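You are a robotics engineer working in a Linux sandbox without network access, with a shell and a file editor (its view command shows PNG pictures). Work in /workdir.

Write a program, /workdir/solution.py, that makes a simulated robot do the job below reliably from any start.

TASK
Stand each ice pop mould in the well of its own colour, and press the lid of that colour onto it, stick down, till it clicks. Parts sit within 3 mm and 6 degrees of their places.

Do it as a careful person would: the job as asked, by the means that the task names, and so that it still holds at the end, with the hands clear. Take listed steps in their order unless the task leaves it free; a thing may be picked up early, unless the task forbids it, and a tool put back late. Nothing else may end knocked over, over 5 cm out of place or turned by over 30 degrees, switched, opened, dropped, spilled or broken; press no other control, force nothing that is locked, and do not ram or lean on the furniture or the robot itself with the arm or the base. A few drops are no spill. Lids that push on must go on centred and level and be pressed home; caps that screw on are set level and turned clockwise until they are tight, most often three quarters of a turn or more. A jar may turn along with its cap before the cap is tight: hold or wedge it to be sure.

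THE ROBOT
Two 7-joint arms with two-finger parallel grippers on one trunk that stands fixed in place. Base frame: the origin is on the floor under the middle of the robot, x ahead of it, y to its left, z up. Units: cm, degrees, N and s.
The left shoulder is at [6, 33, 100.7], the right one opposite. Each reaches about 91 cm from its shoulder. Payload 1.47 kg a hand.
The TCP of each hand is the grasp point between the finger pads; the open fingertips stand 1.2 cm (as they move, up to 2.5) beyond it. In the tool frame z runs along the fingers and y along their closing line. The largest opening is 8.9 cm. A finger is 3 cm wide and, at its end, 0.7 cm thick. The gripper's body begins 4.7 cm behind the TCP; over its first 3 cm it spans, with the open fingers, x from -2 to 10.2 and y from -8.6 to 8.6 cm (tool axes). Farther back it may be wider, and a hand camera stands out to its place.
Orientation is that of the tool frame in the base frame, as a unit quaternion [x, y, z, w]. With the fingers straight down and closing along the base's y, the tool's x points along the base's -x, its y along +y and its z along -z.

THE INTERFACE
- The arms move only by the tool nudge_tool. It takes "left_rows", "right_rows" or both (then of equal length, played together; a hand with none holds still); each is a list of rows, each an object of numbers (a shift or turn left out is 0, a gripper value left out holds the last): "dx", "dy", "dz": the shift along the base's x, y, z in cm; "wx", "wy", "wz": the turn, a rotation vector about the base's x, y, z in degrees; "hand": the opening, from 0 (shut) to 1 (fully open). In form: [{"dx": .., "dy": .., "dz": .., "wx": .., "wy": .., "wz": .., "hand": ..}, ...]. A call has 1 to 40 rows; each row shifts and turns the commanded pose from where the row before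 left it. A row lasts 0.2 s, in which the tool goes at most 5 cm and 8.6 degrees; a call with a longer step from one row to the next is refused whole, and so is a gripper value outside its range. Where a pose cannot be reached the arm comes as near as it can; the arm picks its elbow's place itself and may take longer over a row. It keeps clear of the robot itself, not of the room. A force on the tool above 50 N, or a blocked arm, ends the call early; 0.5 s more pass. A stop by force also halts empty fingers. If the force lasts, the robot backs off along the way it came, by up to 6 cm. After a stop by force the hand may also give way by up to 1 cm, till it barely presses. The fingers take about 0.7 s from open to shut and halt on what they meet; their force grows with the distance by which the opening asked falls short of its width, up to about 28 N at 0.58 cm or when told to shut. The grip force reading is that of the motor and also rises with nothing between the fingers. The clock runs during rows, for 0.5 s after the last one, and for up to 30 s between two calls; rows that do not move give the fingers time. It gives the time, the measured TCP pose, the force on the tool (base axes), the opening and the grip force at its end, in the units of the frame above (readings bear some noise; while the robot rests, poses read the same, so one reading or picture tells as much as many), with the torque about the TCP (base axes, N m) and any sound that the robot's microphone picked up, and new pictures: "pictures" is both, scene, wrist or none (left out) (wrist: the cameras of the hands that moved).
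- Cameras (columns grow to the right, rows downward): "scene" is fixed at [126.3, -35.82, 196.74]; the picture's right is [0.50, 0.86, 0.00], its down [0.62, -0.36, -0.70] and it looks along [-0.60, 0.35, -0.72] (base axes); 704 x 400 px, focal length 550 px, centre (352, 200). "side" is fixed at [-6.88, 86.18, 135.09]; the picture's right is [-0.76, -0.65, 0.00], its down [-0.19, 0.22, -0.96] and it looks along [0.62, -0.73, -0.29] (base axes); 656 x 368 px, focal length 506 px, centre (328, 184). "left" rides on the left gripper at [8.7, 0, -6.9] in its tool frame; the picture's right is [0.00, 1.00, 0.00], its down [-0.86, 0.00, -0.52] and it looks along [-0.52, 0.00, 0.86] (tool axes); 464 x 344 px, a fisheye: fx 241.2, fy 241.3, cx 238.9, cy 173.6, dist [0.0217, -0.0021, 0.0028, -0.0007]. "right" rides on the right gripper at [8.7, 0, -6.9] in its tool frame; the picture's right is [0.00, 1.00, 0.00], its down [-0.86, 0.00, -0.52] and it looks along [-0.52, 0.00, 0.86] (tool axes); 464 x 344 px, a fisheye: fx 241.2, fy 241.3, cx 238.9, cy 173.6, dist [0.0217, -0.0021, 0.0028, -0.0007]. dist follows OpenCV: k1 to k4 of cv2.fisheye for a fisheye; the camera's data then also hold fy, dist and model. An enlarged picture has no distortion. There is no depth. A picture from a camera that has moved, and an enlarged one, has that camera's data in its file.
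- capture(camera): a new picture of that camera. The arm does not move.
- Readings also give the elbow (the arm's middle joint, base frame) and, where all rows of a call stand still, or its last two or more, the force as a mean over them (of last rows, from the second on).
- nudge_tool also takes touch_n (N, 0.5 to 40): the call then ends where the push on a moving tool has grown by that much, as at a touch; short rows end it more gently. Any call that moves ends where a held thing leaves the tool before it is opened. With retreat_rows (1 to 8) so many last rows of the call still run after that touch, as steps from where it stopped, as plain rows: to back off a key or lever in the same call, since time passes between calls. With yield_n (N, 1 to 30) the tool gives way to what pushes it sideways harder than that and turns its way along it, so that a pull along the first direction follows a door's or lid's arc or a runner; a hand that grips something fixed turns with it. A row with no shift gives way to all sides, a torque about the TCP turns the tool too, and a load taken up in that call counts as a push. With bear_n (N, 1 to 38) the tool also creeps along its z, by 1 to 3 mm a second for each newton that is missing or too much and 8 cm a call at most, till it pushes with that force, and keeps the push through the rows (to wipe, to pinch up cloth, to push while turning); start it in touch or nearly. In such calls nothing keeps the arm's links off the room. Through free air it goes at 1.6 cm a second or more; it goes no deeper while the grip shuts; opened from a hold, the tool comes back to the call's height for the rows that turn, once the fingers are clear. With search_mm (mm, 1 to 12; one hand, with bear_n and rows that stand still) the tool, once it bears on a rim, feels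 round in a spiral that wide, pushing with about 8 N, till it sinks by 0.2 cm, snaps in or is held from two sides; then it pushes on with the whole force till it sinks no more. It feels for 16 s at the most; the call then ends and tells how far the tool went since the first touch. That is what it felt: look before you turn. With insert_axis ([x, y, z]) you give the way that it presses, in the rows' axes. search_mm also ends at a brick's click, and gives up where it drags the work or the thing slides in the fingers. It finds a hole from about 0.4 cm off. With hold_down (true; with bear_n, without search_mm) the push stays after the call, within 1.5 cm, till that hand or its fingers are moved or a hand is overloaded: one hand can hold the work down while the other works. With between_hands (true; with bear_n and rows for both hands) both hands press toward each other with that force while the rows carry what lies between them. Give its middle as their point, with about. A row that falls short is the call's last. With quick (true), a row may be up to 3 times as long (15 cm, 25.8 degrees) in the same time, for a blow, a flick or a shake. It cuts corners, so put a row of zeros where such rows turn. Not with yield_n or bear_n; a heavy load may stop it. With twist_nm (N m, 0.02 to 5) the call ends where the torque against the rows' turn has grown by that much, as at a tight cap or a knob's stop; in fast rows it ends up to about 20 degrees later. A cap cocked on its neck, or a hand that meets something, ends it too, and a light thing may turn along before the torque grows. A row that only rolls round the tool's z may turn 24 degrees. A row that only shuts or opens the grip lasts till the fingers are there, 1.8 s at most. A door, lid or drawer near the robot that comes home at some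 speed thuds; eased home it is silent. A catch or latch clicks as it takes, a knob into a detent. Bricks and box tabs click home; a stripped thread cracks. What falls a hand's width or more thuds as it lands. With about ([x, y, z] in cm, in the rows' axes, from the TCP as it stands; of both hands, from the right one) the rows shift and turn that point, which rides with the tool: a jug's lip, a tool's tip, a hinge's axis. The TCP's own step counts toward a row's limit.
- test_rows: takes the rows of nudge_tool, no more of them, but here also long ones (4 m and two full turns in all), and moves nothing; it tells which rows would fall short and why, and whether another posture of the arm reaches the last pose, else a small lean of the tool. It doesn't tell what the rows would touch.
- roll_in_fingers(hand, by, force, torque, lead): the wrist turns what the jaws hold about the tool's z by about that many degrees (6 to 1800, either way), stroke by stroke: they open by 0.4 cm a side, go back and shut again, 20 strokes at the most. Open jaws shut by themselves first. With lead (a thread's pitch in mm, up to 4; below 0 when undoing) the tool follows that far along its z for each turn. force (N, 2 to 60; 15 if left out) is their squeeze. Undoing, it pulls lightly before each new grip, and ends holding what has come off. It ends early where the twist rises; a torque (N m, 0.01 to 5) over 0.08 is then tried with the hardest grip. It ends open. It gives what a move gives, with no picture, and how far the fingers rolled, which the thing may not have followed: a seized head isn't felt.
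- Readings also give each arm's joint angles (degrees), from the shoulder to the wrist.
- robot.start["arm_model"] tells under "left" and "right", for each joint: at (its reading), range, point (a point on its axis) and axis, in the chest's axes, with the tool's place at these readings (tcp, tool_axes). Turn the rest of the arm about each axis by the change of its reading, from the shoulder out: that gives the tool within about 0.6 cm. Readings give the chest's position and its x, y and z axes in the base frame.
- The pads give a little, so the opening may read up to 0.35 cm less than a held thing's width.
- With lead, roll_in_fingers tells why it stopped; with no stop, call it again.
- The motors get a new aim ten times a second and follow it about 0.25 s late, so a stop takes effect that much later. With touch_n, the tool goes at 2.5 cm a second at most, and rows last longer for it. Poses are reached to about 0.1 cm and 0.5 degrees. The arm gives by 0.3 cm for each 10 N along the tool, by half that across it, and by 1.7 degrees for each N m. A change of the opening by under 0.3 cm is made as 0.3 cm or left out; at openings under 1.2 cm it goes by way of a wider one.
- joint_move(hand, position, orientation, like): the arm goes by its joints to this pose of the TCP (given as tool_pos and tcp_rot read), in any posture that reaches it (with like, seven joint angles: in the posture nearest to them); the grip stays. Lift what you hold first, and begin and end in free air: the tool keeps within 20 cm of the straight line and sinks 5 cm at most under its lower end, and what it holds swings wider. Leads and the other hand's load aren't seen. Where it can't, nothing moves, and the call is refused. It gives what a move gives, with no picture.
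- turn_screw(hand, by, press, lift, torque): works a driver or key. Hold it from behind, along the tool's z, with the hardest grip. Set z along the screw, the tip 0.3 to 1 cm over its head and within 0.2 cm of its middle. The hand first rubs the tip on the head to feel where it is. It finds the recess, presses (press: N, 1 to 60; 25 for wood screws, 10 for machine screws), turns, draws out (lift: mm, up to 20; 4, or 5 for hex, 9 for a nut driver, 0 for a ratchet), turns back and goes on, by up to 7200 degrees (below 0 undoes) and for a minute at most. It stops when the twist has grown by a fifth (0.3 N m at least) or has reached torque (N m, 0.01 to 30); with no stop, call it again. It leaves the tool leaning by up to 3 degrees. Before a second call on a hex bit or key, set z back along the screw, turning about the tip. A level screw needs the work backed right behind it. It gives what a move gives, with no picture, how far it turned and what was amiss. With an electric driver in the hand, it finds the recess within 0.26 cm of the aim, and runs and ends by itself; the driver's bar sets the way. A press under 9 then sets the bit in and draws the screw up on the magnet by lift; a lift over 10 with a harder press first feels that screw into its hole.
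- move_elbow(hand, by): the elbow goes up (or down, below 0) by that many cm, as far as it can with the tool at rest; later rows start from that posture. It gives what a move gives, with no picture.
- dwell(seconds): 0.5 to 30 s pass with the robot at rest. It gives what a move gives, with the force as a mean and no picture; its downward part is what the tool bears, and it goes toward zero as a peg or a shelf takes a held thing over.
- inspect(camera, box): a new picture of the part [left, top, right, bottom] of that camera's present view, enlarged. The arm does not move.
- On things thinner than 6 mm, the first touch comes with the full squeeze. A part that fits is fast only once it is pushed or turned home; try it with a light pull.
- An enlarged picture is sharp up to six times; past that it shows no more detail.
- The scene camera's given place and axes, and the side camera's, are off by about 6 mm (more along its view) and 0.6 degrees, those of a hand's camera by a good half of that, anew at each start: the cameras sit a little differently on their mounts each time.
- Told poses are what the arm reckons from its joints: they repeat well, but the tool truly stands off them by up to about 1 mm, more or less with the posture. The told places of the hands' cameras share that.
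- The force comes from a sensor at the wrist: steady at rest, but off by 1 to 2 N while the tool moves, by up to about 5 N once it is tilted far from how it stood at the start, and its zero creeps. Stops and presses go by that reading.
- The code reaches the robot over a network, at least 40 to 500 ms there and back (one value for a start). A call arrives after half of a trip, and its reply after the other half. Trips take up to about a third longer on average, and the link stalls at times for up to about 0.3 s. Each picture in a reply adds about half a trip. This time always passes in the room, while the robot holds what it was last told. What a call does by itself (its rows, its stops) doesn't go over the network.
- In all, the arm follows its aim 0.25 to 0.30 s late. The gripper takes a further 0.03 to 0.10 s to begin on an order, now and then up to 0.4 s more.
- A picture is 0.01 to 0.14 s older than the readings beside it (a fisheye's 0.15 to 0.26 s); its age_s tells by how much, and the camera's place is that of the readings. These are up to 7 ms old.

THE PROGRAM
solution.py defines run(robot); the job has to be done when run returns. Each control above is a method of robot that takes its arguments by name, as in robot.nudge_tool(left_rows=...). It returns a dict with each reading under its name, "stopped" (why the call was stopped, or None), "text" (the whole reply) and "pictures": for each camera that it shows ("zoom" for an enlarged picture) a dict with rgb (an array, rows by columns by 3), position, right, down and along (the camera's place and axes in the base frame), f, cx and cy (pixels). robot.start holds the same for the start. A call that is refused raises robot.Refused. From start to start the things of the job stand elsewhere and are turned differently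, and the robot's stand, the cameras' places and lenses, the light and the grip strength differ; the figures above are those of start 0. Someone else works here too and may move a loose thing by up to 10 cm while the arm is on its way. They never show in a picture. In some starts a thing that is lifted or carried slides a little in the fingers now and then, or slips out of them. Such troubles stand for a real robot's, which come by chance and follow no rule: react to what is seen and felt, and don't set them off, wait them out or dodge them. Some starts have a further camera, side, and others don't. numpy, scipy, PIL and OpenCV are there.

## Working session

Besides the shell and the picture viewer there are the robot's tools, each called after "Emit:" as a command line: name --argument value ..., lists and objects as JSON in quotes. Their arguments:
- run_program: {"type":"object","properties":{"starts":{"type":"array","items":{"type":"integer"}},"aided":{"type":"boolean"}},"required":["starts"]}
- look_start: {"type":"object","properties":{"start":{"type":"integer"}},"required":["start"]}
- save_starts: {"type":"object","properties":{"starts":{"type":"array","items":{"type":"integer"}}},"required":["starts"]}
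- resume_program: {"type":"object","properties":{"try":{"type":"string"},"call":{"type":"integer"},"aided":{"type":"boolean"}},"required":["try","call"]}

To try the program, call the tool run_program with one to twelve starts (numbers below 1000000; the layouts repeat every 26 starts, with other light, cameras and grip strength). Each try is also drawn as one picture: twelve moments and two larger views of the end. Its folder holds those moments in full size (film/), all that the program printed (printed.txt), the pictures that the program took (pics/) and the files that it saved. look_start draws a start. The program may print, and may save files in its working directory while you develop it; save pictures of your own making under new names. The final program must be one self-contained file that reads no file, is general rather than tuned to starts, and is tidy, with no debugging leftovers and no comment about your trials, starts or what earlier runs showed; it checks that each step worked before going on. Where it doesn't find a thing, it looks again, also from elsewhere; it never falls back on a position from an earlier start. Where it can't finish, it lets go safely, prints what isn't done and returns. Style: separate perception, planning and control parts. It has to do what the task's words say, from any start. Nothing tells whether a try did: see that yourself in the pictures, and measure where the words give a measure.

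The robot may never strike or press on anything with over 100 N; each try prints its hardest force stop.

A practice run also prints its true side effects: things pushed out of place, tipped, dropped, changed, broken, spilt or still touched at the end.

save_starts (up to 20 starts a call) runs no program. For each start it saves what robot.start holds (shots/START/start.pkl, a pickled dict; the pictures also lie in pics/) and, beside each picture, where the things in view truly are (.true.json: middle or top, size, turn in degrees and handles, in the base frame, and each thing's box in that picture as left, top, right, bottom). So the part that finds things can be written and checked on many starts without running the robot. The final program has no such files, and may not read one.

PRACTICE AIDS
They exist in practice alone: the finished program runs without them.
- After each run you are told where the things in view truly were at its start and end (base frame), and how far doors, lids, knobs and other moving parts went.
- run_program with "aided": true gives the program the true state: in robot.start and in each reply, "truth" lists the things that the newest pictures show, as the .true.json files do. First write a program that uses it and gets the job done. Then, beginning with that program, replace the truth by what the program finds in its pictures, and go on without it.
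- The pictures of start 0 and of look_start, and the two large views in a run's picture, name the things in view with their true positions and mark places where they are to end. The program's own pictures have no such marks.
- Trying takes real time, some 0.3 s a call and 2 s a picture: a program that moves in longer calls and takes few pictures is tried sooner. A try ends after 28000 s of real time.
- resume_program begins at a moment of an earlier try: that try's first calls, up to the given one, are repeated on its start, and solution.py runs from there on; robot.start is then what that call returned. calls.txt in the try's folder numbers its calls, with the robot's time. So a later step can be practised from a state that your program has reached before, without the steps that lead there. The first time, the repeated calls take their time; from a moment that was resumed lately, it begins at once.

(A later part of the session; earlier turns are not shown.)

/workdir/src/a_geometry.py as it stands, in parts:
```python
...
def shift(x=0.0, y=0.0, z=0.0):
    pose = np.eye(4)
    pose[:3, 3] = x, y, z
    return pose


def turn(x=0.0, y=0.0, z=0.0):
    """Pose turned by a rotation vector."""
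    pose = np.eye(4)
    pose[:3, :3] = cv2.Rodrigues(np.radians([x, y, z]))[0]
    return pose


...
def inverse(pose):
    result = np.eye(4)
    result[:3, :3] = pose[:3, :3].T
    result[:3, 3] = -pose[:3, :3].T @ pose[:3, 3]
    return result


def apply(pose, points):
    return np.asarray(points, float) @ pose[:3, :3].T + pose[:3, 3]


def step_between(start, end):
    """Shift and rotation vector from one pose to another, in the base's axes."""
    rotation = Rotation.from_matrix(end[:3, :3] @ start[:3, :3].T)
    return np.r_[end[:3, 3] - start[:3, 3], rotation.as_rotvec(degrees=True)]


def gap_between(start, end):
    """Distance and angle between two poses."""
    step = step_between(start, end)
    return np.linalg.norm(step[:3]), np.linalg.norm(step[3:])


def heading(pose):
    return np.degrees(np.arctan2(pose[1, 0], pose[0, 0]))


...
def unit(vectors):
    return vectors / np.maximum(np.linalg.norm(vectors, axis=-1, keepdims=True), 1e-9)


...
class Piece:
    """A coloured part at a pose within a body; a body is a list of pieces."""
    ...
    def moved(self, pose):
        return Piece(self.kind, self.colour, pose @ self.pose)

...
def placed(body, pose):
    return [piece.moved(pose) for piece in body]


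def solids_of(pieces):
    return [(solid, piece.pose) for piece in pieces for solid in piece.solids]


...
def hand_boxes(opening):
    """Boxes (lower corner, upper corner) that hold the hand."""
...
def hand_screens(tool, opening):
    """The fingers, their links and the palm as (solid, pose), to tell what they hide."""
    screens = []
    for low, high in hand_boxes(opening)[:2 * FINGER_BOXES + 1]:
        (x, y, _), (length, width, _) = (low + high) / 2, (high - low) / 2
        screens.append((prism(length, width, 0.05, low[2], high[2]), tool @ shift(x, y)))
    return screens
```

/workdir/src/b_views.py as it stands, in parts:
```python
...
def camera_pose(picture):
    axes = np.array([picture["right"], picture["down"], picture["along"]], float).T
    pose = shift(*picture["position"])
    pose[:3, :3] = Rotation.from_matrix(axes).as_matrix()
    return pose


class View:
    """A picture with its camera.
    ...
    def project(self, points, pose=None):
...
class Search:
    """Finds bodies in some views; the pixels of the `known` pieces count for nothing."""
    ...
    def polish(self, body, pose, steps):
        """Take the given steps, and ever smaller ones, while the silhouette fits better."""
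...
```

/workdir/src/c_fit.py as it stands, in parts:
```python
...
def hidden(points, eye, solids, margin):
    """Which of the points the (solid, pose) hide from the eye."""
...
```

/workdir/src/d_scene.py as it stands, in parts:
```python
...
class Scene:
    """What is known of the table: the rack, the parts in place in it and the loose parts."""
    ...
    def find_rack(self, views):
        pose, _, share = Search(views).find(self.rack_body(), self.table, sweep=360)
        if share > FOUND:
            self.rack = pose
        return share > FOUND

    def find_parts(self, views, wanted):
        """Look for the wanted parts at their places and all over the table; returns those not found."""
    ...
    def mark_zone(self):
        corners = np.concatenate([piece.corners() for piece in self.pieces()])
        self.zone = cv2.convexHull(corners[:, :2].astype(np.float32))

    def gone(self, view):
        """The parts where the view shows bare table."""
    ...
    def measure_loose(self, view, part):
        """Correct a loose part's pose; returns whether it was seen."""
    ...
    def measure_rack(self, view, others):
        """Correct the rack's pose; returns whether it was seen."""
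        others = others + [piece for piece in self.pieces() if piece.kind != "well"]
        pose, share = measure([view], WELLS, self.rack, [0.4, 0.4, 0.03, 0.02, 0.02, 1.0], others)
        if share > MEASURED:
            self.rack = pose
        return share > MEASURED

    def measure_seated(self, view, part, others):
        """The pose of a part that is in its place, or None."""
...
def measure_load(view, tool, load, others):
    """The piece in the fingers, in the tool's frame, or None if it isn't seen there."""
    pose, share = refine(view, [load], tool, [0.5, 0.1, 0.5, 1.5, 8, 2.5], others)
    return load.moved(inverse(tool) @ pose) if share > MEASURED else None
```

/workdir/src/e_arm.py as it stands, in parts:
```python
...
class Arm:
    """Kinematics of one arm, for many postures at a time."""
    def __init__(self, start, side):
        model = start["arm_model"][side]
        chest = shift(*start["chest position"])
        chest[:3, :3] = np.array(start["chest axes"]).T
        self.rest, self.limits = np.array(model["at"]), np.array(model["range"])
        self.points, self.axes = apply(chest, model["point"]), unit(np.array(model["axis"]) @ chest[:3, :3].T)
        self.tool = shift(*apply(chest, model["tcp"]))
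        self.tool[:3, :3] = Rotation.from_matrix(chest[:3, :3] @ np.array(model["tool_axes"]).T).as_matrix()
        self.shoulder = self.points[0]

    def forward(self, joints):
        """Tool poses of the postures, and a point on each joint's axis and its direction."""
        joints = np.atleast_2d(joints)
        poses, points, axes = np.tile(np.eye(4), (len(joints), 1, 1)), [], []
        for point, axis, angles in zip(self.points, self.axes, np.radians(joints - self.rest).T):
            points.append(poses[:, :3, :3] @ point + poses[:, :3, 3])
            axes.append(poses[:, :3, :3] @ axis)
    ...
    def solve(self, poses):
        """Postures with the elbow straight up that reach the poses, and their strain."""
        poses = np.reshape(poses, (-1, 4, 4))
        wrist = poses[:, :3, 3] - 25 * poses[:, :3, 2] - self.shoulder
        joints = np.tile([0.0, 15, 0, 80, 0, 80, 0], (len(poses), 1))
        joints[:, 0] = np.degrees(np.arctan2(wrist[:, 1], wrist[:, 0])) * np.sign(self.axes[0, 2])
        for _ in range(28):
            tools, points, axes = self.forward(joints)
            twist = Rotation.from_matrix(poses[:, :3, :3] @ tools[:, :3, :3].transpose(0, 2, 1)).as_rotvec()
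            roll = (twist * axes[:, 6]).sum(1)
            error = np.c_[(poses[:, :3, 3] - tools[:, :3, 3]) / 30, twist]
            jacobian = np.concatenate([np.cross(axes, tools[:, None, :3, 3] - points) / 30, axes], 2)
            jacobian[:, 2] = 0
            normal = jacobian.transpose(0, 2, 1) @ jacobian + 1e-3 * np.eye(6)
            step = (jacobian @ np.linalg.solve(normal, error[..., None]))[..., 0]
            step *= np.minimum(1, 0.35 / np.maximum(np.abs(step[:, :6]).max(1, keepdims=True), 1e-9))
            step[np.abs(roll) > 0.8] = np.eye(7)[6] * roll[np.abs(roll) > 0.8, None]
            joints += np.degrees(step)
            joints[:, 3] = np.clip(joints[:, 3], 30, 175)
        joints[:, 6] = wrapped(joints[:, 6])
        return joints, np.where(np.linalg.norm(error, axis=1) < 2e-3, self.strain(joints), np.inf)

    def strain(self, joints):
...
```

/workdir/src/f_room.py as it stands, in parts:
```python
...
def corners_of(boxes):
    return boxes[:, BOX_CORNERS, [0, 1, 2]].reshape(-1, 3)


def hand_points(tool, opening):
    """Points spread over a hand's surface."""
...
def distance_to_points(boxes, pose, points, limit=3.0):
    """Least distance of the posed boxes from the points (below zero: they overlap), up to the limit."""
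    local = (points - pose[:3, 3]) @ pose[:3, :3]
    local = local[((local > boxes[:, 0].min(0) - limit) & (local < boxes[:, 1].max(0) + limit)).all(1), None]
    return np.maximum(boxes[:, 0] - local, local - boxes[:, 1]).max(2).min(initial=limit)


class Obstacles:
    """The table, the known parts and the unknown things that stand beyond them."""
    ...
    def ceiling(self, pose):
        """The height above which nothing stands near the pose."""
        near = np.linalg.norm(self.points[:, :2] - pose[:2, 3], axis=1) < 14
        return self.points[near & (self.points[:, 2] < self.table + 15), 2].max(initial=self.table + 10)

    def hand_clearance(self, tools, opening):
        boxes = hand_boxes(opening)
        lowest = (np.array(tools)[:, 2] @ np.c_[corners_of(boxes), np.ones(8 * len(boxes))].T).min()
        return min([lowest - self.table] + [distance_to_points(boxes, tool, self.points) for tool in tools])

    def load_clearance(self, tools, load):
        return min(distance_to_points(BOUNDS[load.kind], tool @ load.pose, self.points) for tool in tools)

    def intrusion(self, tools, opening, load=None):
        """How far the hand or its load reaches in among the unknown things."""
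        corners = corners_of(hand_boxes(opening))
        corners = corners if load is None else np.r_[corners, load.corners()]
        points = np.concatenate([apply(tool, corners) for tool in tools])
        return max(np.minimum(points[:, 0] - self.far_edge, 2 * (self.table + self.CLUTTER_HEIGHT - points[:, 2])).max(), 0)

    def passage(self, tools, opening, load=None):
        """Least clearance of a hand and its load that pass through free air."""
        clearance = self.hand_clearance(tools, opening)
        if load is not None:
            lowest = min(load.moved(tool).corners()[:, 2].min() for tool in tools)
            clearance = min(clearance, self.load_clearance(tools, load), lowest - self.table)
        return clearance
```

```bash
cd /workdir; cat > src/g_plan.py <<'E'


# =============================================================================
# Planning: grasps and the ways of the hands
# =============================================================================

Grasp = namedtuple("Grasp", "cost pose width")  # the tool's pose in the part's frame
# A hand comes to the gate, where it looks, goes on to `above` and straight down to the work.
Visit = namedtuple("Visit", "cost posture gate above work")
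Handover = namedtuple("Handover", "cost posture give grasp")
Fetch = namedtuple("Fetch", "cost hand grasp visit")

PICK_PLAY, RELEASE_PLAY = 2.0, 0.55  # by how much the fingers are wider than the part
TAKER_BACK = 7.0                     # how far off the lid the taking hand waits and looks


def grasp_family(cost, widths, tilts, height, depth=None):
    """Grasps across a part's sides and ends (widths), the tool tilted from the part's z.

    `height(reach)` is the TCP's place along z, given how far the fingertips reach along it.
    With `depth` the fingertips end that far beyond the part's axis, for a part that lies.
    """
    for spin, tilt in itertools.product(range(0, 360, 90), {sign * tilt for tilt in tilts for sign in (1, -1)}):
        across_ends = spin % 180 > 0
        sine, cosine = np.sin(np.radians(tilt)), np.cos(np.radians(tilt))
        if widths[across_ends] is None or tilt == -180:
            continue
        offset = 0.0 if depth is None else np.sign(sine) * (depth - 2.45 * abs(sine) - 1.5 * abs(cosine))
        pose = turn(z=spin) @ shift(offset, 0, height(2.45 * abs(cosine) + 1.5 * abs(sine))) @ turn(y=tilt)
        yield Grasp(cost + 0.5 * across_ends + (2 * sine ** 2 if depth is None else 0.0), pose, widths[across_ends])


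LEANS = np.array([0, 15, 28, 40])
GRASPS = {
    "mould": [*grasp_family(0.0, (2.74, 4.53), 180 - LEANS, lambda reach: MOULD_HEIGHT - 0.2),
              *grasp_family(2.0, (2.7, 4.45), (145, 135, 125), lambda reach: 7.3, depth=1.0),
              *grasp_family(2.0, (2.6, 4.3), (90,), lambda reach: 5.0, depth=0.9),
              *grasp_family(2.0, (2.3, 4.1), (45,), lambda reach: 1.5, depth=0.8)],
    "lid": [*grasp_family(0.0, (STICK_WIDTH, None), 180 - LEANS, lambda reach: LID_HEIGHT - 1.05),
            *grasp_family(0.0, (HANDLE_WIDTH, 3.72), LEANS, lambda reach: CAP_BACK - 0.2 - reach),
            *grasp_family(1.0, (3.48, 5.27), (70, 90, 110), lambda reach: CAP_LIP - 0.3, depth=1.3)],
}


def cheapest(plans):
    return min((plan for plan in plans if plan is not None), key=lambda plan: plan.cost, default=None)


def between(start, end, spacing=1.5):
    """Poses along the straight line from one pose to another."""
    step = step_between(start, end)
    shares = np.linspace(0, 1, int(np.linalg.norm(step[:3]) / spacing) + 2)
    poses = np.array([turn(*share * step[3:]) @ start for share in shares])
    poses[:, :3, 3] = start[:3, 3] + shares[:, None] * step[:3]
    return poses


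def load_of(part, grasp):
    """The part as the grasp holds it, in the tool's frame."""
    return Piece(*part, inverse(grasp.pose))


class Planner:
    """Chooses hands, grasps and ways. It reads the hands' state, and moves nothing."""

    def __init__(self, scene, hands):
        self.scene, self.hands = scene, hands

    def other(self, hand):
        return self.hands[1 - self.hands.index(hand)]

    # ---- through free air ----

    def route(self, hand, pose, posture):
        """The stops (pose, posture) by which the arm's joints take the hand to the pose, or None."""
        other = self.other(hand)
        extra = hand_points(other.pose, other.opening)
        if other.load is not None:
            extra = np.r_[extra, apply(other.pose @ other.load.pose, SURFACES[other.load.kind])]
        obstacles = Obstacles(self.scene, extra=extra)
        ends = np.array([hand.pose, pose])
        ends[:, :2, 3] += 7 * unit(hand.arm.shoulder[:2] - ends[:, :2, 3])
        ends[:, 2, 3] += 7
        postures, strains = hand.arm.solve(ends)
        first, last = ([stop] if np.isfinite(strain) else [] for *stop, strain in zip(ends, postures, strains))
        best, widest = None, 0.5
        for stops in ([], first, last, first + last, first + [hand.arm.parked] + last):
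            stops = stops + [(pose, posture)]
            corners = [hand.joints] + [stop[1] for stop in stops]
            tools = hand.arm.forward(np.concatenate([
                np.linspace(a, b, int(np.abs((b - a) * [1, 1, 1, 1, 0.5, 0.5, 0.2]).max() / 1.5) + 2)
                for a, b in zip(corners, corners[1:])]))[0]
            clearance = (obstacles.passage(tools, hand.opening, hand.load)
                         - obstacles.intrusion(tools, hand.opening, hand.load))
            if clearance > 1.4:
                return stops
            if clearance > widest:
                best, widest = stops, clearance
        return best

    def viewpoints(self, hand, eyes, target):
        """Ways (cost, pose, posture) to look at the target from one of the eyes, the easiest first."""
        poses = []
        for eye in eyes:
            along = unit(np.subtract(target, eye))
            right = unit(np.cross(along, [1, 0, 0]))
            camera = shift(*eye)
            camera[:3, :3] = np.c_[right, np.cross(along, right), along]
            poses += [camera @ turn(z=roll) @ inverse(CAMERA) for roll in range(0, 360, 30)]
        postures, strains = hand.arm.solve(poses)
        costs = strains + np.abs(postures - hand.joints).max(1) / 300
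        obstacles = Obstacles(self.scene)
        return [(costs[k], poses[k], postures[k]) for k in np.argsort(costs) if np.isfinite(costs[k])
                and obstacles.passage([poses[k] @ shift(z=2)], hand.opening, hand.load) > 2
                and obstacles.intrusion([poses[k] @ shift(z=2)], hand.opening, hand.load) == 0]

    def calibration_stops(self, hand, count=5):
        """Stops from which the camera sees the rack, turned as differently as can be."""
        middle = self.scene.rack[:3, 3]
        eyes = [middle + [x, y, 31] for x in (-22, -11, 0, 9) for y in (-22, -11, 0, 11, 22)]
        options = self.viewpoints(hand, eyes, middle)
        options = [option for option in options if option[0] < options[0][0] + 1.0]
        chosen = options[:1]
        while 0 < len(chosen) < count:
            chosen.append(max(options, key=lambda option: min(
                np.linalg.norm((option[1] @ CAMERA - taken[1] @ CAMERA)[:3, :3] * [1, 0, 3]) for taken in chosen)))
        return [option[1:] for option in sorted(chosen, key=lambda option: option[2][6])]

    # ---- down to the work ----

    def visit(self, hand, works, load, opening, around, socket=0.0, sight=None):
        """The best visit to one of the tool poses, with the load one way and open fingers the other.

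        The load comes straight down from above the height `socket`. `sight` is a piece that
        the camera should see from the gate.
        """
        ways, fingers = [], corners_of(hand_boxes(opening))
        for work in works:
            if work[2, 2] > -0.5 or not hand.arm.may_reach(work):
                continue
            part, tips = load.moved(work).corners()[:, 2], apply(work, fingers)[:, 2].min()
            free = max(part.max() - tips, socket - part.min()) + 1.0
            full = max(around.ceiling(work) + 2.0 - min(part.min(), tips), free)
            inward = unit(hand.arm.shoulder[:2] - work[:2, 3])
            for pull, rise in ((0, full), (6, full), (6, (free + full) / 2), (6, free), (11, (free + full) / 2), (11, free)):
                ways.append((shift(*pull * inward, full) @ work, shift(z=rise) @ work, work))
        if not ways:
            return None
        postures, strains = hand.arm.solve(ways)
        postures, ways = postures.reshape(-1, 3, 7), np.array(ways)
        costs = (strains.reshape(-1, 3) @ [0.4, 0.4, 0.7] + np.abs(postures[:, 0] - hand.joints).max(1) / 600
                 + 0.03 * np.linalg.norm(ways[:, 0, :3, 3] - ways[:, 1, :3, 3], axis=1))
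        costs[np.abs(postures - postures[:, :1]).max((1, 2)) > 70] = np.inf
        best = None
        for k in np.argsort(costs):
            if costs[k] >= (np.inf if best is None else best.cost):
                break
            gate, above, work = ways[k]
            down, across = between(above, work), between(gate, above)
            tight = min(around.hand_clearance(down, opening), around.load_clearance(down, load))
            wide = around.passage(across, opening, load)
            if tight > (-0.15 if socket else 0.15) and wide > 0.7:
                cost = (costs[k] + 0.6 * max(1.0 - tight, 0) + 0.5 * max(1.8 - wide, 0)
                        + 0.3 * around.intrusion(ways[k], opening, load))
                if sight is not None:
                    cost += 3 * self.unseen(sight, gate, opening, load if socket else None)
                best = cheapest([best, Visit(cost, postures[k, 0], gate, above, work)])
        return best

    def unseen(self, piece, tool, opening, load):
        """The share of the piece's rim that the camera can't see from the tool pose."""
        rim, camera = apply(piece.pose, piece.solids[0].upper), tool @ CAMERA
        pieces = self.scene.pieces(but=[piece.part]) + ([] if load is None else [load.moved(tool)])
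        covered = hidden(rim, camera[:3, 3], hand_screens(tool, opening) + solids_of(pieces), 0.2)
        return (covered | (unit(rim - camera[:3, 3]) @ camera[:3, 2] < 0.8)).mean()

    def seat_visit(self, hand, load, width):
        """A visit that brings the load to its place."""
        seat = self.scene.seat(load.part)
        works = [seat.pose @ turn(z=spin) @ inverse(load.pose) for spin in (0, 180)]
        around = Obstacles(self.scene, but=[load.part, ("well", load.colour), ("mould", load.colour), ("rack", None)])
        if load.kind == "mould":
            return self.visit(hand, works, load, width + RELEASE_PLAY, around, self.scene.table + WELL_HEIGHT)
        mould = self.scene.seat(("mould", load.colour))
        return self.visit(hand, works, load, width + RELEASE_PLAY, around, mould.corners()[:, 2].max(), mould)

    def free_spots(self, part, room):
        """Places on the table with that much room around them, those handy for both arms first."""
        outline = self.scene.zone[:, 0]
        grid = np.mgrid[outline[:, 0].min():outline[:, 0].max():2, outline[:, 1].min():outline[:, 1].max():2]
        points, spots = Obstacles(self.scene, but=[part]).points[:, :2], []
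        for spot in sorted(grid.reshape(2, -1).T, key=lambda spot: np.hypot(spot[0], abs(spot[1]) + 30)):
            if (cv2.pointPolygonTest(self.scene.zone, tuple(spot), True) > room - 3
                    and np.linalg.norm(points - spot, axis=1).min() > room
                    and all(np.linalg.norm(spot - taken) > 5 for taken in spots)):
                spots.append(spot)
        return spots

    def rest_visits(self, hand, load, width):
        """Visits that put the load down on a free spot, standing if it can be."""
        around = Obstacles(self.scene, but=[load.part])
        for rest, room in zip(RESTS[load.kind], (5.0, 7.0)):
            for spot in self.free_spots(load.part, room)[:4]:
                bases = [shift(*spot, self.scene.table) @ turn(z=angle) @ rest for angle in range(0, 360, 30)]
                visits = [self.visit(hand, [base @ turn(z=spin) @ inverse(load.pose) for spin in (0, 180)],
                                     load, width + PICK_PLAY, around) for base in bases]
                yield from sorted(filter(None, visits), key=lambda visit: visit.cost)[:4]

    # ---- from hand to hand ----

    def handover(self, giver, load, width, grasp):
        """Where the giver should hold the lid for the other hand to take it with the grasp."""
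        taker, opening = self.other(giver), grasp.width + PICK_PLAY
        ahead = min(self.scene.zone[:, 0, 0].mean(), 58.0)
        axis = 90 if giver.side == "right" else -90
        lids = np.array([shift(ahead, 0, self.scene.table + rise) @ turn(z=swing) @ turn(x=axis + tip) @ turn(z=roll)
                         for rise in (22, 26) for swing in (-25, 0, 25) for tip in (-25, 0, 25)
                         for roll in range(0, 360, 45)])
        gives = lids @ inverse(load.pose)
        postures, strains = giver.arm.solve(gives)
        obstacles, best = Obstacles(self.scene, but=[load.part]), None
        giver_points = hand_points(inverse(load.pose), width + PICK_PLAY)
        for pose in (grasp.pose, turn(z=180) @ grasp.pose):
            if distance_to_points(hand_boxes(opening), pose, giver_points) < 0.6:
                continue
            takes = np.stack([lids @ pose, lids @ pose @ shift(z=-TAKER_BACK)], 1)
            taker_postures, taker_strains = taker.arm.solve(takes)
            costs = (strains + taker_strains.reshape(-1, 2).max(1) + 0.08 * (lids[:, 2, 3] - lids[:, 2, 3].min())
                     + (np.abs(postures - giver.joints).sum(1) + np.abs(taker_postures[::2] - taker.arm.parked[1]).sum(1)) / 900)
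            for k in np.argsort(costs):
                if costs[k] >= (np.inf if best is None else best.cost):
                    break
                if (obstacles.passage([gives[k], gives[k] @ shift(z=-TAKER_BACK)], width + PICK_PLAY, load) > 2.5
                        and obstacles.passage(takes[k], opening) > 2.5):
                    best = Handover(costs[k], postures[k], gives[k], grasp._replace(pose=pose))
        return best

    # ---- whole ways of a part ----

    def seat_grasps(self, hand, part):
        """The grasps with which the hand could seat the part, each with the whole cost, best first."""
        visits = [(grasp, self.seat_visit(hand, load_of(part, grasp), grasp.width)) for grasp in GRASPS[part[0]]
                  if grasp.pose[0, 1] + grasp.pose[1, 1] > 0]  # the others are these, turned by half
        return sorted((grasp._replace(cost=grasp.cost + visit.cost) for grasp, visit in visits if visit),
                      key=lambda grasp: grasp.cost)

    def onward(self, hand, load, width, relays, takers):
        """The next step for a held part on a way with that many stops on the table, or None.

        `takers` holds for each hand its grasps for seating the part, if that is a lid.
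        """
        if relays:
            return next((visit for visit in self.rest_visits(hand, load, width)
                         if self.fetch(load.moved(visit.work), relays - 1, takers, tries=1)), None)
        plan = self.seat_visit(hand, load, width)
        for grasp in takers[self.other(hand)][:4]:
            if plan is None:
                plan = self.handover(hand, load, width, grasp)
                plan = plan and plan._replace(cost=plan.cost + grasp.cost)
        return plan

    def fetch(self, piece, relays, takers, tries):
        """The best of so many picks that get the piece on a way with that many stops, or None."""
        around = Obstacles(self.scene, but=[piece.part])
        picks = []
        for hand, grasp in itertools.product(self.hands, GRASPS[piece.kind]):
            if relays or piece.kind == "mould" or takers[hand] or takers[self.other(hand)]:
                visit = self.visit(hand, [piece.pose @ grasp.pose], load_of(piece.part, grasp),
                                   grasp.width + PICK_PLAY, around, sight=piece)
                picks += [Fetch(grasp.cost + visit.cost, hand, grasp, visit)] if visit else []
        plans = []
        for pick in sorted(picks, key=lambda pick: pick.cost):
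            step = self.onward(pick.hand, load_of(piece.part, pick.grasp), pick.grasp.width, relays, takers)
            plans += [pick._replace(cost=pick.cost + step.cost)] if step else []
            if len(plans) == tries:
                break
        return cheapest(plans)

    def next_step(self, part):
        """What to do next for the part, and whether that is a stop on the table; None if there is no way."""
        takers = {hand: self.seat_grasps(hand, part) if part[0] == "lid" else [] for hand in self.hands}
        holder = next((hand for hand in self.hands if hand.load is not None), None)
        for relays in range(3):
            if holder is None:
                plan = self.fetch(self.scene.loose[part], relays, takers, tries=1 if relays else 8)
            else:
                plan = self.onward(holder, holder.load, holder.opening, relays, takers)
            if plan is not None:
                return plan, relays > 0
        return None, False
E
python - <<'E'
p='src/e_arm.py'; s=open(p).read()
s=s.replace('''        self.shoulder = self.points[0]

''','''        self.shoulder = self.points[0]
        posture = np.array([-22.0, -12, 0, 88, 0, 100, 0])
        self.parked = self.forward(posture)[0][0], posture

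    def may_reach(self, pose):
        return np.linalg.norm(pose[:3, 3] - 25 * pose[:3, 2] - self.shoulder) < 74

''')
s=s.replace('''            joints[:, 3] = np.clip(joints[:, 3], 30, 175)
''','''            joints[:, 3] = np.clip(joints[:, 3], 30, 175)
            if ((np.abs(step).max(1) < 1e-4) | (joints[:, 3] == 30)).all():
                break
''')
open(p,'w').write(s)
E
cat > src/h_hand.py <<'E'


# =============================================================================
# Control: one hand
# =============================================================================

class Setback(Exception):
    """A step did not work out; the job looks at the table again and goes on from there."""


class Hand:
    """Moves one hand and keeps track of its pose and of what it holds."""
    GIVE = np.array([0.015, 0.015, 0.03])  # cm for each N, along the tool's axes

    def __init__(self, robot, side):
        self.robot, self.side = robot, side
        self.arm = Arm(robot.start, side)
        self.lens = View(robot.start["pictures"][side])
        self.mount = None     # correction of the camera's told pose, once it is calibrated
        self.load = None      # the held piece, in the tool's frame
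        self.held_width = 0.0
        self.way_out = []     # poses by which the hand leaves its present work
        self.read(robot.start)
        self.pose = self.measured

    def read(self, reply):
        self.joints, self.force, self.opening, position, rotation = (
            np.array(reply[f"{self.side}_{name}"], float)[()]
            for name in ("joint angles", "wrist_force", "opening", "tool_pos", "tcp_rot"))
        self.measured = shift(*position)
        self.measured[:3, :3] = Rotation.from_quat(rotation).as_matrix()
        self.settled = False

    def command(self, target, control, **arguments):
        """Call a control that is to end at the target pose; returns its reply."""
        try:
            reply = control(**arguments)
        except self.robot.Refused as refusal:
            raise Setback(f"the {self.side} arm can't go there ({refusal})") from None
        self.read(reply)
        self.pose = self.measured if reply["stopped"] else target
        if self.load is not None and self.opening < 0.45 * self.held_width:
            lost, self.load = self.load, None
            raise Setback(f"the {lost.colour} {lost.kind} slipped out of the {self.side} hand")
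        return reply

    def nudge(self, target, pace=2.5, still=0, **options):
        """Go straight to the target at that many cm a row, and stay for `still` rows."""
        step = step_between(self.pose, target)
        count = int(min(max(np.linalg.norm(step[:3]) / pace, np.linalg.norm(step[3:]) / 5), 36)) + 1
        row = dict(zip(("dx", "dy", "dz", "wx", "wy", "wz"), map(float, step / count)))
        options[f"{self.side}_rows"] = [row] * count + [{}] * still
        return self.command(target, self.robot.nudge_tool, **options)

    def expect(self, target):
        distance, angle = gap_between(self.measured, target)
        if distance > 0.8 or angle > 3:
            self.pose = self.measured
            raise Setback(f"the {self.side} hand stopped {distance:.1f} cm and {angle:.0f} degrees short")

    def move(self, target, pace=2.5):
        self.nudge(target, pace)
        self.expect(target)

    def travel(self, stops):
        for pose, posture in stops:
            self.command(pose, self.robot.joint_move, hand=self.side, position=pose[:3, 3].tolist(),
                         orientation=Rotation.from_matrix(pose[:3, :3]).as_quat().tolist(), like=posture.tolist())
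            self.expect(pose)

    def feel(self, target, touch=3.0):
        """Go straight toward the target till something is in the way; returns how much of the way is left."""
        for _ in range(3):
            start = self.pose
            if not self.nudge(target, pace=0.5, touch_n=touch)["stopped"]:
                self.expect(target)
                return 0.0
            left = gap_between(self.pose, target)[0]
            if left < 0.9 or gap_between(start, self.pose)[0] < 0.25:
                break
        return left

    def back_out(self):
        while self.way_out:
            self.move(self.way_out.pop(0))

    def set_fingers(self, opening):
        rows = [{"hand": float(min(opening / FULL_OPENING, 1.0))}]
        self.command(self.pose, self.robot.nudge_tool, **{f"{self.side}_rows": rows})

    def open(self, opening):
        self.load = None
        if abs(self.opening - min(opening, FULL_OPENING)) > 0.3:
            self.set_fingers(opening)

    def grip(self, load, width):
        """Shut the fingers on the load; they open again if they don't meet its width."""
        self.set_fingers(0.0)
        if not max(width - 0.5, 0.5 * width) < self.opening < width + 0.45:
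            met = self.opening
            self.open(width + PICK_PLAY)
            raise Setback(f"the fingers shut to {met:.1f} cm on the {load.colour} {load.kind}")
        self.load, self.held_width = load, self.opening

    def force_at_rest(self):
        self.nudge(self.pose, still=2)
        return self.force

    def press_till_click(self, direction, zero):
        """Push along the direction, harder step by step and never sideways; returns whether it clicked."""
        axes = self.pose[:3, :3]
        give, clicked = axes @ np.diag(self.GIVE) @ axes.T, False
        for push in (8, 15, 21, 26, 31, 35, 39, 42, 42):
            excess = self.force - zero + push * direction
            reply = self.nudge(shift(*give @ excess) @ self.pose, still=2)
            clicked = "snap" in reply["text"] or "click" in reply["text"]
            if clicked or reply["stopped"]:
                break
        self.nudge(shift(*give @ (self.force - zero + direction)) @ self.pose)
        return clicked

    def look(self, points=None, screens=()):
        """A view from the hand's camera: all of it, or enlarged around the points."""
        if not self.settled:
            time.sleep(0.4)
            self.settled = True
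        mount = np.eye(4) if self.mount is None else self.mount
        if points is None:
            picture = self.robot.capture(camera=self.side)["pictures"][self.side]
        else:
            pixels = self.lens.project(points, self.pose @ CAMERA @ mount)
            half = np.clip(0.55 * np.ptp(pixels, axis=0).max() + 14, 40, self.lens.size.min() // 2 - 1)
            middle = np.clip((pixels.min(0) + pixels.max(0)) / 2, half, self.lens.size - half)
            corner, size = (middle - half).astype(int), int(2 * half)
            picture = self.robot.inspect(camera=self.side, box=[*corner.tolist(), *(corner + size).tolist()])["pictures"]["zoom"]
        self.pose = camera_pose(picture) @ inverse(CAMERA)
        return View(picture, mount, hand_screens(self.pose, self.opening) + list(screens))

    def carried(self):
        """The held piece in the base frame, as a list."""
        return [] if self.load is None else [self.load.moved(self.pose)]
E
cat > src/i_job.py <<'E'


# =============================================================================
# Control: the job
# =============================================================================

class Job:
    SETBACKS, STEPS = 6, 24  # how many of each one part may take
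    # Where the camera looks over the table from (x, y), and where it looks again if need be.
    LOOKOUTS = (((48, 30), (50, 10), (50, -10), (48, -30)),
                ((62, 42), (38, 45), (62, 18), (62, -18), (38, -48), (62, -45)))

    def __init__(self, robot):
        self.hands = [Hand(robot, side) for side in HANDS]
        self.scene = Scene()
        self.planner = Planner(self.scene, self.hands)

    @property
    def holder(self):
        return next((hand for hand in self.hands if hand.load is not None), None)

    # ---- moving ----

    def travel(self, hand, pose, posture):
        if np.abs(posture - hand.joints).max() > 1.0:
            stops = self.planner.route(hand, pose, posture)
            if stops is None:
                raise Setback(f"the {hand.side} hand has no clear way")
            hand.travel(stops)

    def park(self, hand):
        self.travel(hand, *hand.arm.parked)

    def go_alone(self, hand, pose, posture):
        self.park(self.planner.other(hand))
        self.travel(hand, pose, posture)

    # ---- looking ----

    def look_around(self, lookouts):
        views, table = [], self.scene.table
        for x, y in lookouts:
            hand = self.holder or self.hands[y < 0]
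            options = self.planner.viewpoints(hand, [(x, y, table + 38), (x - 8, y, table + 36)], (max(x, 58), y, table))
            if options:
                self.go_alone(hand, *options[0][1:])
                views.append((hand, hand.look(screens=solids_of(hand.carried()))))
        return views

    def calibrate(self, hand):
        views = []
        for stop in self.planner.calibration_stops(hand):
            self.go_alone(hand, *stop)
            views.append(hand.look(np.concatenate([well.corners() for well in placed(WELLS, self.scene.rack)])))
        if len(views) < 3:
            raise Setback(f"the {hand.side} camera can't get a view of the rack")
        rough = Search(views).polish(WELLS, self.scene.rack, np.diag([0.4, 0.4, 0.3, 0, 0, 2])[[0, 1, 2, 5]])
        mount, rack, share = calibrate(views, rough, [])
        if share < MEASURED:
            raise Setback(f"the {hand.side} camera's views of the rack don't agree")
        hand.mount, self.scene.rack = mount, rack

    def survey(self):
        """Find the rack and all parts; the cameras are calibrated on the rack the first time."""
        views, missing = [], None
        for lookouts in self.LOOKOUTS:
            views += self.look_around(lookouts)
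            if not self.scene.find_rack([view for _, view in views]):
                continue
            for hand in self.hands[::-1]:
                if hand.mount is None:
                    self.calibrate(hand)
            for hand, view in views:
                view.pose = view.told @ hand.mount
            wanted = [part for part in PARTS if self.holder is None or part != self.holder.load.part]
            missing = self.scene.find_parts([view for _, view in views], wanted)
            if not missing:
                break
        if missing is None:
            raise Setback("the rack is not to be seen")
        if self.scene.zone is None:
            self.scene.mark_zone()

    def check_surroundings(self, hand):
        for kind, colour in self.scene.gone(hand.look(screens=solids_of(hand.carried()))):
            raise Setback(f"the {colour} {kind} is no longer where it was")

    def check_load(self, hand):
        """Measure how the held part sits in the fingers."""
        view = hand.look(hand.carried()[0].corners())
        load = measure_load(view, hand.pose, hand.load, self.scene.pieces())
        if load is None:
            raise Setback(f"the {hand.load.colour} {hand.load.kind} isn't seen in the fingers as it should be")
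        hand.load = load

    # ---- the steps ----

    @staticmethod
    def approach(hand, visit, work):
        """Go from the gate to above the corrected work pose, unless that needs a new plan."""
        distance, angle = gap_between(visit.work, work)
        if distance > 1.2 or angle > 12:
            return False
        above = shift(*visit.above[:3, 3] - visit.work[:3, 3]) @ work
        gate = hand.pose
        hand.move(above)
        hand.way_out = [above] + [gate] * (gap_between(above, gate)[0] > 2)
        return True

    def pick(self, part, fetch):
        hand, grasp = fetch.hand, fetch.grasp
        hand.open(grasp.width + PICK_PLAY)
        self.go_alone(hand, fetch.visit.gate, fetch.visit.posture)
        self.check_surroundings(hand)
        if not self.scene.measure_loose(hand.look(self.scene.loose[part].corners()), part):
            raise Setback(f"the {part[1]} {part[0]} isn't seen where it was")
        work = self.scene.loose[part].pose @ grasp.pose
        if self.approach(hand, fetch.visit, work):
            if hand.feel(work) > 0.3:
                raise Setback("the fingers met something on their way down")
            hand.grip(load_of(part, grasp), grasp.width)
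            del self.scene.loose[part]
            hand.back_out()

    def pass_over(self, plan):
        giver, grasp = self.holder, plan.grasp
        taker = self.planner.other(giver)
        taker.open(grasp.width + PICK_PLAY)
        self.go_alone(giver, plan.give, plan.posture)
        self.check_load(giver)
        lid, = giver.carried()
        gate = lid.pose @ grasp.pose @ shift(z=-TAKER_BACK)
        (posture,), (strain,) = taker.arm.solve(gate)
        if not np.isfinite(strain) or gap_between(gate, plan.gate)[0] > 4:
            return
        self.travel(taker, gate, posture)
        view = taker.look(lid.corners(), hand_screens(giver.pose, giver.opening))
        pose, share = measure([view], [Piece(*lid.part)], lid.pose, [0.15, 0.15, 0.15, 1, 1, 2])
        if share < MEASURED:
            raise Setback(f"the {taker.side} hand doesn't see the lid that it is to take")
        take = pose @ grasp.pose
        taker.way_out = [gate]
        taker.move(take @ shift(z=-4.5))
        if taker.feel(take) > 0.3:
            raise Setback("the fingers met something on their way to the handle")
        taker.grip(load_of(lid.part, grasp), grasp.width)
        taker.way_out, giver.way_out = [], [giver.pose @ shift(z=-TAKER_BACK)]
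        giver.open(giver.opening + PICK_PLAY)
        giver.back_out()
        self.park(giver)

    def lower(self, hand, work, slack):
        """Lower the load till it touches, which has to be about at the work pose."""
        beyond = 0.5
        height = hand.feel(shift(z=-beyond) @ work) - beyond
        if height > slack:
            raise Setback(f"the {hand.load.colour} {hand.load.kind} met something {height:.1f} cm too high")

    def put_down(self, visit):
        hand = self.holder
        piece = hand.load.moved(visit.work)
        self.go_alone(hand, visit.gate, visit.posture)
        self.check_surroundings(hand)
        self.check_load(hand)
        work = piece.pose @ inverse(hand.load.pose)
        if self.approach(hand, visit, work):
            self.lower(hand, work, 0.6)
            hand.open(hand.opening + PICK_PLAY)
            self.scene.loose[piece.part] = piece
            hand.back_out()

    def seat(self, visit):
        hand, scene = self.holder, self.scene
        part = hand.load.part
        within = inverse(scene.seat(part).pose) @ visit.work @ hand.load.pose  # one way round or the other
        self.go_alone(hand, visit.gate, visit.posture)
        self.check_surroundings(hand)
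        self.check_load(hand)
        if part[0] == "mould":
            view = hand.look(np.concatenate([well.corners() for well in placed(WELLS, scene.rack)]))
            if not scene.measure_rack(view, hand.carried()):
                raise Setback("the rack isn't seen where it was")
            place = scene.seat(part).pose
        else:
            mould = scene.seat(("mould", part[1]))
            view = hand.look(apply(mould.pose, mould.solids[0].upper))
            found = scene.measure_seated(view, mould.part, hand.carried())
            if found is None:
                raise Setback(f"the {part[1]} mould isn't seen in its well")
            place = found @ shift(z=MOULD_HEIGHT + LID_TOUCH) @ turn(x=180)
        work = place @ within @ inverse(hand.load.pose)
        if not self.approach(hand, visit, work):
            return
        zero = hand.force_at_rest()
        self.lower(hand, work, 0.6)
        if part[0] == "lid" and not hand.press_till_click(place[:3, 2], zero):
            raise Setback(f"the {part[1]} lid didn't click")
        hand.open(hand.opening + RELEASE_PLAY)
        scene.seated.add(part)
        hand.back_out()
        if scene.measure_seated(hand.look(scene.seat(part).corners()), part, []) is None:
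            raise Setback(f"the {part[1]} {part[0]} isn't seen in its place")

    def advance(self, part):
        """Take the next step for the part."""
        plan, relay = self.planner.next_step(part)
        if plan is None:
            raise Setback(f"there is no way to get the {part[1]} {part[0]} to its place")
        if isinstance(plan, Fetch):
            self.pick(part, plan)
        elif isinstance(plan, Handover):
            self.pass_over(plan)
        elif relay:
            self.put_down(plan)
        else:
            self.seat(plan)

    def run(self):
        steps, setbacks, surveyed = Counter(), Counter(), False
        while setbacks[None] < self.SETBACKS:
            part = None
            try:
                for hand in self.hands:
                    hand.back_out()
                if not surveyed:
                    self.survey()
                    surveyed = True
                ready = [part for part in PARTS if part in self.scene.loose and steps[part] < self.STEPS
                         and setbacks[part] < self.SETBACKS
                         and (part[0] == "mould" or ("mould", part[1]) in self.scene.seated)]
                if self.holder is None and not ready:
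                    break
                part = ready[0] if self.holder is None else self.holder.load.part
                if steps[part] > self.STEPS or setbacks[part] > self.SETBACKS:
                    break
                steps[part] += 1
                self.advance(part)
            except Setback as setback:
                print(f"Setback: {setback}.")
                setbacks[part] += 1
                surveyed = False
        for hand in self.hands:
            self.park(hand)
        return [part for part in PARTS if part not in self.scene.seated]


def run(robot):
    undone = Job(robot).run()
    print("Not done: " + ", ".join(f"{colour} {kind}" for kind, colour in undone) if undone else "All done.")
E
python - <<'E'
p='src/g_plan.py'; s=open(p).read()
s=s.replace('"cost posture give grasp")','"cost posture give gate grasp")')
s=s.replace("Handover(costs[k], postures[k], gives[k], grasp._replace(pose=pose))","Handover(costs[k], postures[k], gives[k], takes[k, 1], grasp._replace(pose=pose))")
open(p,'w').write(s)
E
cat > dev/hook.py <<'E'


# ---- development hook (not part of the final program) ----
import pickle, sys, traceback
np.set_printoptions(suppress=True, precision=2, linewidth=200)
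LOG = []
def six(T): return np.r_[T[:3,3],Rotation.from_matrix(T[:3,:3]).as_rotvec(degrees=True)]
NOW = [0.0, 0]
def say(*a): print('%6.1f c%d' % tuple(NOW), *a)
class Spy:
    def __init__(s, r): s.r = r; s.start = r.start; s.Refused = r.Refused
    def __getattr__(s, n):
        def f(**k):
            try: x = getattr(s.r, n)(**k)
            except s.r.Refused as e: say('REFUSED', n, e); raise
            NOW[1] += 1
            if 'time' in x: NOW[0] = x['time']
            ls = [l for l in x['text'].split('\n') if 'heard' in l]
            if ls or (x['stopped'] and 'as much as was asked' not in x['stopped']): say('  !', n, ls, x['stopped'])
            return x
        return f
_vi = View.__init__
def vi(s, picture, *a, **k):
    _vi(s, picture, *a, **k); s.call = NOW[1]; s.meta = {q: v for q, v in picture.items() if q != 'rgb'}
View.__init__ = vi
def vrec(v): return dict(call=v.call, meta=v.meta, mount=inverse(v.told) @ v.pose, screens=[((so.lower, so.upper), p) for so, p in v.screens])
def prec(ps): return [(p.kind, p.colour, p.pose) for p in ps]
_measure = measure
def measure(views, body, pose, spread, others=(), **k):
    r = _measure(views, body, pose, spread, others, **k)
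    LOG.append(dict(what='measure', by=sys._getframe(1).f_code.co_name, views=[vrec(v) for v in views], body=prec(body), pose=pose, spread=spread, others=prec(others), result=r))
    say('   measure', sys._getframe(1).f_code.co_name, body[0].part, six(inverse(pose) @ r[0]), '%.2f' % r[1])
    return r
_calibrate = calibrate
def calibrate(views, rack, others):
    r = _calibrate(views, rack, others)
    LOG.append(dict(what='calibrate', views=[vrec(v) for v in views], pose=rack, result=r))
    say('calibrate', six(r[0]), six(r[1]), '%.2f' % r[2], 'from', six(rack)); return r
_fp = Scene.find_parts
def fp(s, views, wanted):
    seated = set(s.seated); t = time.process_time(); r = _fp(s, views, wanted)
    LOG.append(dict(what='parts', views=[vrec(v) for v in views], rack=s.rack, seated=seated, wanted=wanted, loose=prec(s.loose.values())))
    say('parts: missing', r, 'seated', sorted(s.seated), 'cpu %.1f' % (time.process_time() - t))
    for p in s.loose.values(): print('      ', p.part, p.pose[:3, 3], 'axis', p.pose[:3, 2], 'yaw %.0f' % heading(p.pose))
    return r
Scene.find_parts = fp
_ns = Planner.next_step
def ns(s, part):
    t = time.process_time(); plan, relay = _ns(s, part)
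    d = ''
    if isinstance(plan, Fetch): d = (plan.hand.side, plan.grasp.width, plan.visit.work[:3, 3], plan.visit.work[:3, 0], plan.visit.work[:3, 2], plan.visit.gate[:3, 3], plan.visit.posture.round())
    if isinstance(plan, Visit): d = (plan.work[:3, 3], plan.work[:3, 0], plan.work[:3, 2], plan.gate[:3, 3], plan.posture.round())
    if isinstance(plan, Handover): d = (plan.grasp.width, plan.grasp.pose[:3, 2], plan.give[:3, 3], plan.give[:3, 2], plan.posture.round())
    say('PLAN', part, type(plan).__name__, 'relay' * relay, plan and '%.2f' % plan.cost, *d, 'cpu %.1f' % (time.process_time() - t))
    return plan, relay
Planner.next_step = ns
def wrap(name, show):
    old = getattr(Hand, name)
    def new(s, *a, **k):
        r = old(s, *a, **k); show(s, r, *a); return r
    setattr(Hand, name, new)
wrap('feel', lambda s, r, t, *a: say('   feel left %.2f' % r, 'off', step_between(t, s.measured)))
wrap('grip', lambda s, r, l, w: say('   grip %.2f of %.2f' % (s.opening, w), s.force))
_nudge = Hand.nudge
def nudge(s, *a, **k):
    r = _nudge(s, *a, **k)
    if sys._getframe(1).f_code.co_name == 'press_till_click': say('     press', s.measured[:3, 3], s.force, s.opening)
    return r
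Hand.nudge = nudge
_travel = Hand.travel
def travel(s, stops):
    if len(stops) > 1: say('   via', len(stops) - 1)
    _travel(s, stops)
    if np.abs(s.joints - stops[-1][1]).max() > 6: say('   POSTURE', s.joints, stops[-1][1])
Hand.travel = travel
_run = run
def run(robot):
    try: _run(Spy(robot))
    except Exception: traceback.print_exc(file=sys.stdout)
    say('cpu', time.process_time())
    pickle.dump(LOG, open('log.pkl', 'wb'))
E
cat > dev/build.sh <<'E'
#!/bin/bash
# build.sh [extra files]: solution.py = src + extras
cd /workdir; cat src/[a-z]_*.py "$@" > solution.py; python -m py_compile solution.py && wc -l solution.py
E
chmod +x dev/build.sh; dev/build.sh dev/hook.py
cat > tmp/a.py <<'E'
import pickle
L=pickle.load(open('tmp/layouts.pkl','rb')); print(type(L),len(L)); print(L[0])
E
python tmp/a.py | cut -c1-1500
```

```text
1625 solution.py
<class 'dict'> 20
{'rack': array([[ 0.99525634,  0.09728727,  0.        , 52.14318543],
       [-0.09728727,  0.99525634,  0.        ,  5.96271942],
       [ 0.        ,  0.        ,  1.        , 90.        ],
       [ 0.        ,  0.        ,  0.        ,  1.        ]]), ('mould', 'pink'): array([[-0.96586875,  0.25903196,  0.        , 59.53108384],
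       [-0.25903196, -0.96586875,  0.        , 34.88409575],
       [ 0.        ,  0.        ,  1.        , 90.        ],
       [ 0.        ,  0.        ,  0.        ,  1.        ]]), ('mould', 'blue'): array([[-0.70726263,  0.7069509 ,  0.        , 63.58917738],
       [-0.7069509 , -0.70726263,  0.        , 20.41970433],
       [ 0.        ,  0.        ,  1.        , 90.        ],
       [ 0.        ,  0.        ,  0.        ,  1.        ]]), ('mould', 'green'): array([[-6.02784534e-02, -9.98181601e-01,  0.00000000e+00,
         6.35720309e+01],
       [ 9.98181601e-01, -6.02784534e-02,  0.00000000e+00,
         1.27151965e+01],
       [ 0.00000000e+00,  0.00000000e+00,  1.00000000e+00,
         9.00000000e+01],
       [ 0.00000000e+00,  0.00000000e+00,  0.00000000e+00,
         1.00000000e+00]]), ('mould', 'yellow'): array([[ 0.42361689,  0.90584145,  0.        , 51.14466737],
       [-0.90584145,  0.42361689,  0.        , 33.8988375 ],
       [ 0.        ,  0.        ,  1.        , 90.        ],
       [ 0.        ,  0.        ,  0.        ,  1.        ]]), ('mould', 'red'): array([[-0.9877228 , -0.15621674,  0.        , 51.90642267],
       [ 0.15621674, -0.9877228 ,  0.        , 23.13612372],
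       [ 0.        ,  0.        ,  1.        , 90.        ],
       [ 0.        ,  0.        ,  0.        ,  1.        ]]), ('lid', 'pink'): array([[ -0.96725997,  -0.25378762,   0.        ,  58.1381751 ],
       [  0.25378762,  -0.96725997,   0.        , -28.40147264],
       [  0.        ,   0.        ,   1.        ,  90.        ],
       [  0.        ,   0.        ,   0.        ,   1.        ]]), ('lid', 'blue'): array([[ -0.98191807,  -0.18930636,   0.        ,  54.21189943],
       [  0.18930636,  -0.98191807,   0.        , -17.66698936],
       [  0.        ,   0.        ,   1.        ,  90.        ],
       [  0.        ,   0.        ,   0.        ,   1.        ]]), ('lid', 'green'): array([[ -0.99250871,  -0.1221739 ,   0.        ,  66.10982717],
       [  0.1221739 ,  -0.99250871,   0.        , -18.13952179],
       [  0.        ,   0.        ,   1.        ,  90.        ],
       [  0.        ,   0.        ,   0.        ,   1.        ]]), ('lid', 'yellow'): array([[ -0.99399794,   0.10939881,   0.        ,  51.48040856],
       [ -0.10939881,  -0.99399794,   0.        , -10.4737555 ],
       [  0.        ,   0.        ,   1.        ,  90.        ],
       [  0.        ,   0.        ,   0.        ,   1.        ]]), ('lid', 'red'): array([[-0.9612617 , -0.27563736,  0.        , 62.64012732],
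       [ 0.27563736, -0.9612617 ,  0.        , -7.673616  ],
       [ 0.        ,  0.        ,  1.        , 90.        ],
       [ 0.        ,  0.        ,  0.        ,  1.        ]])}
```

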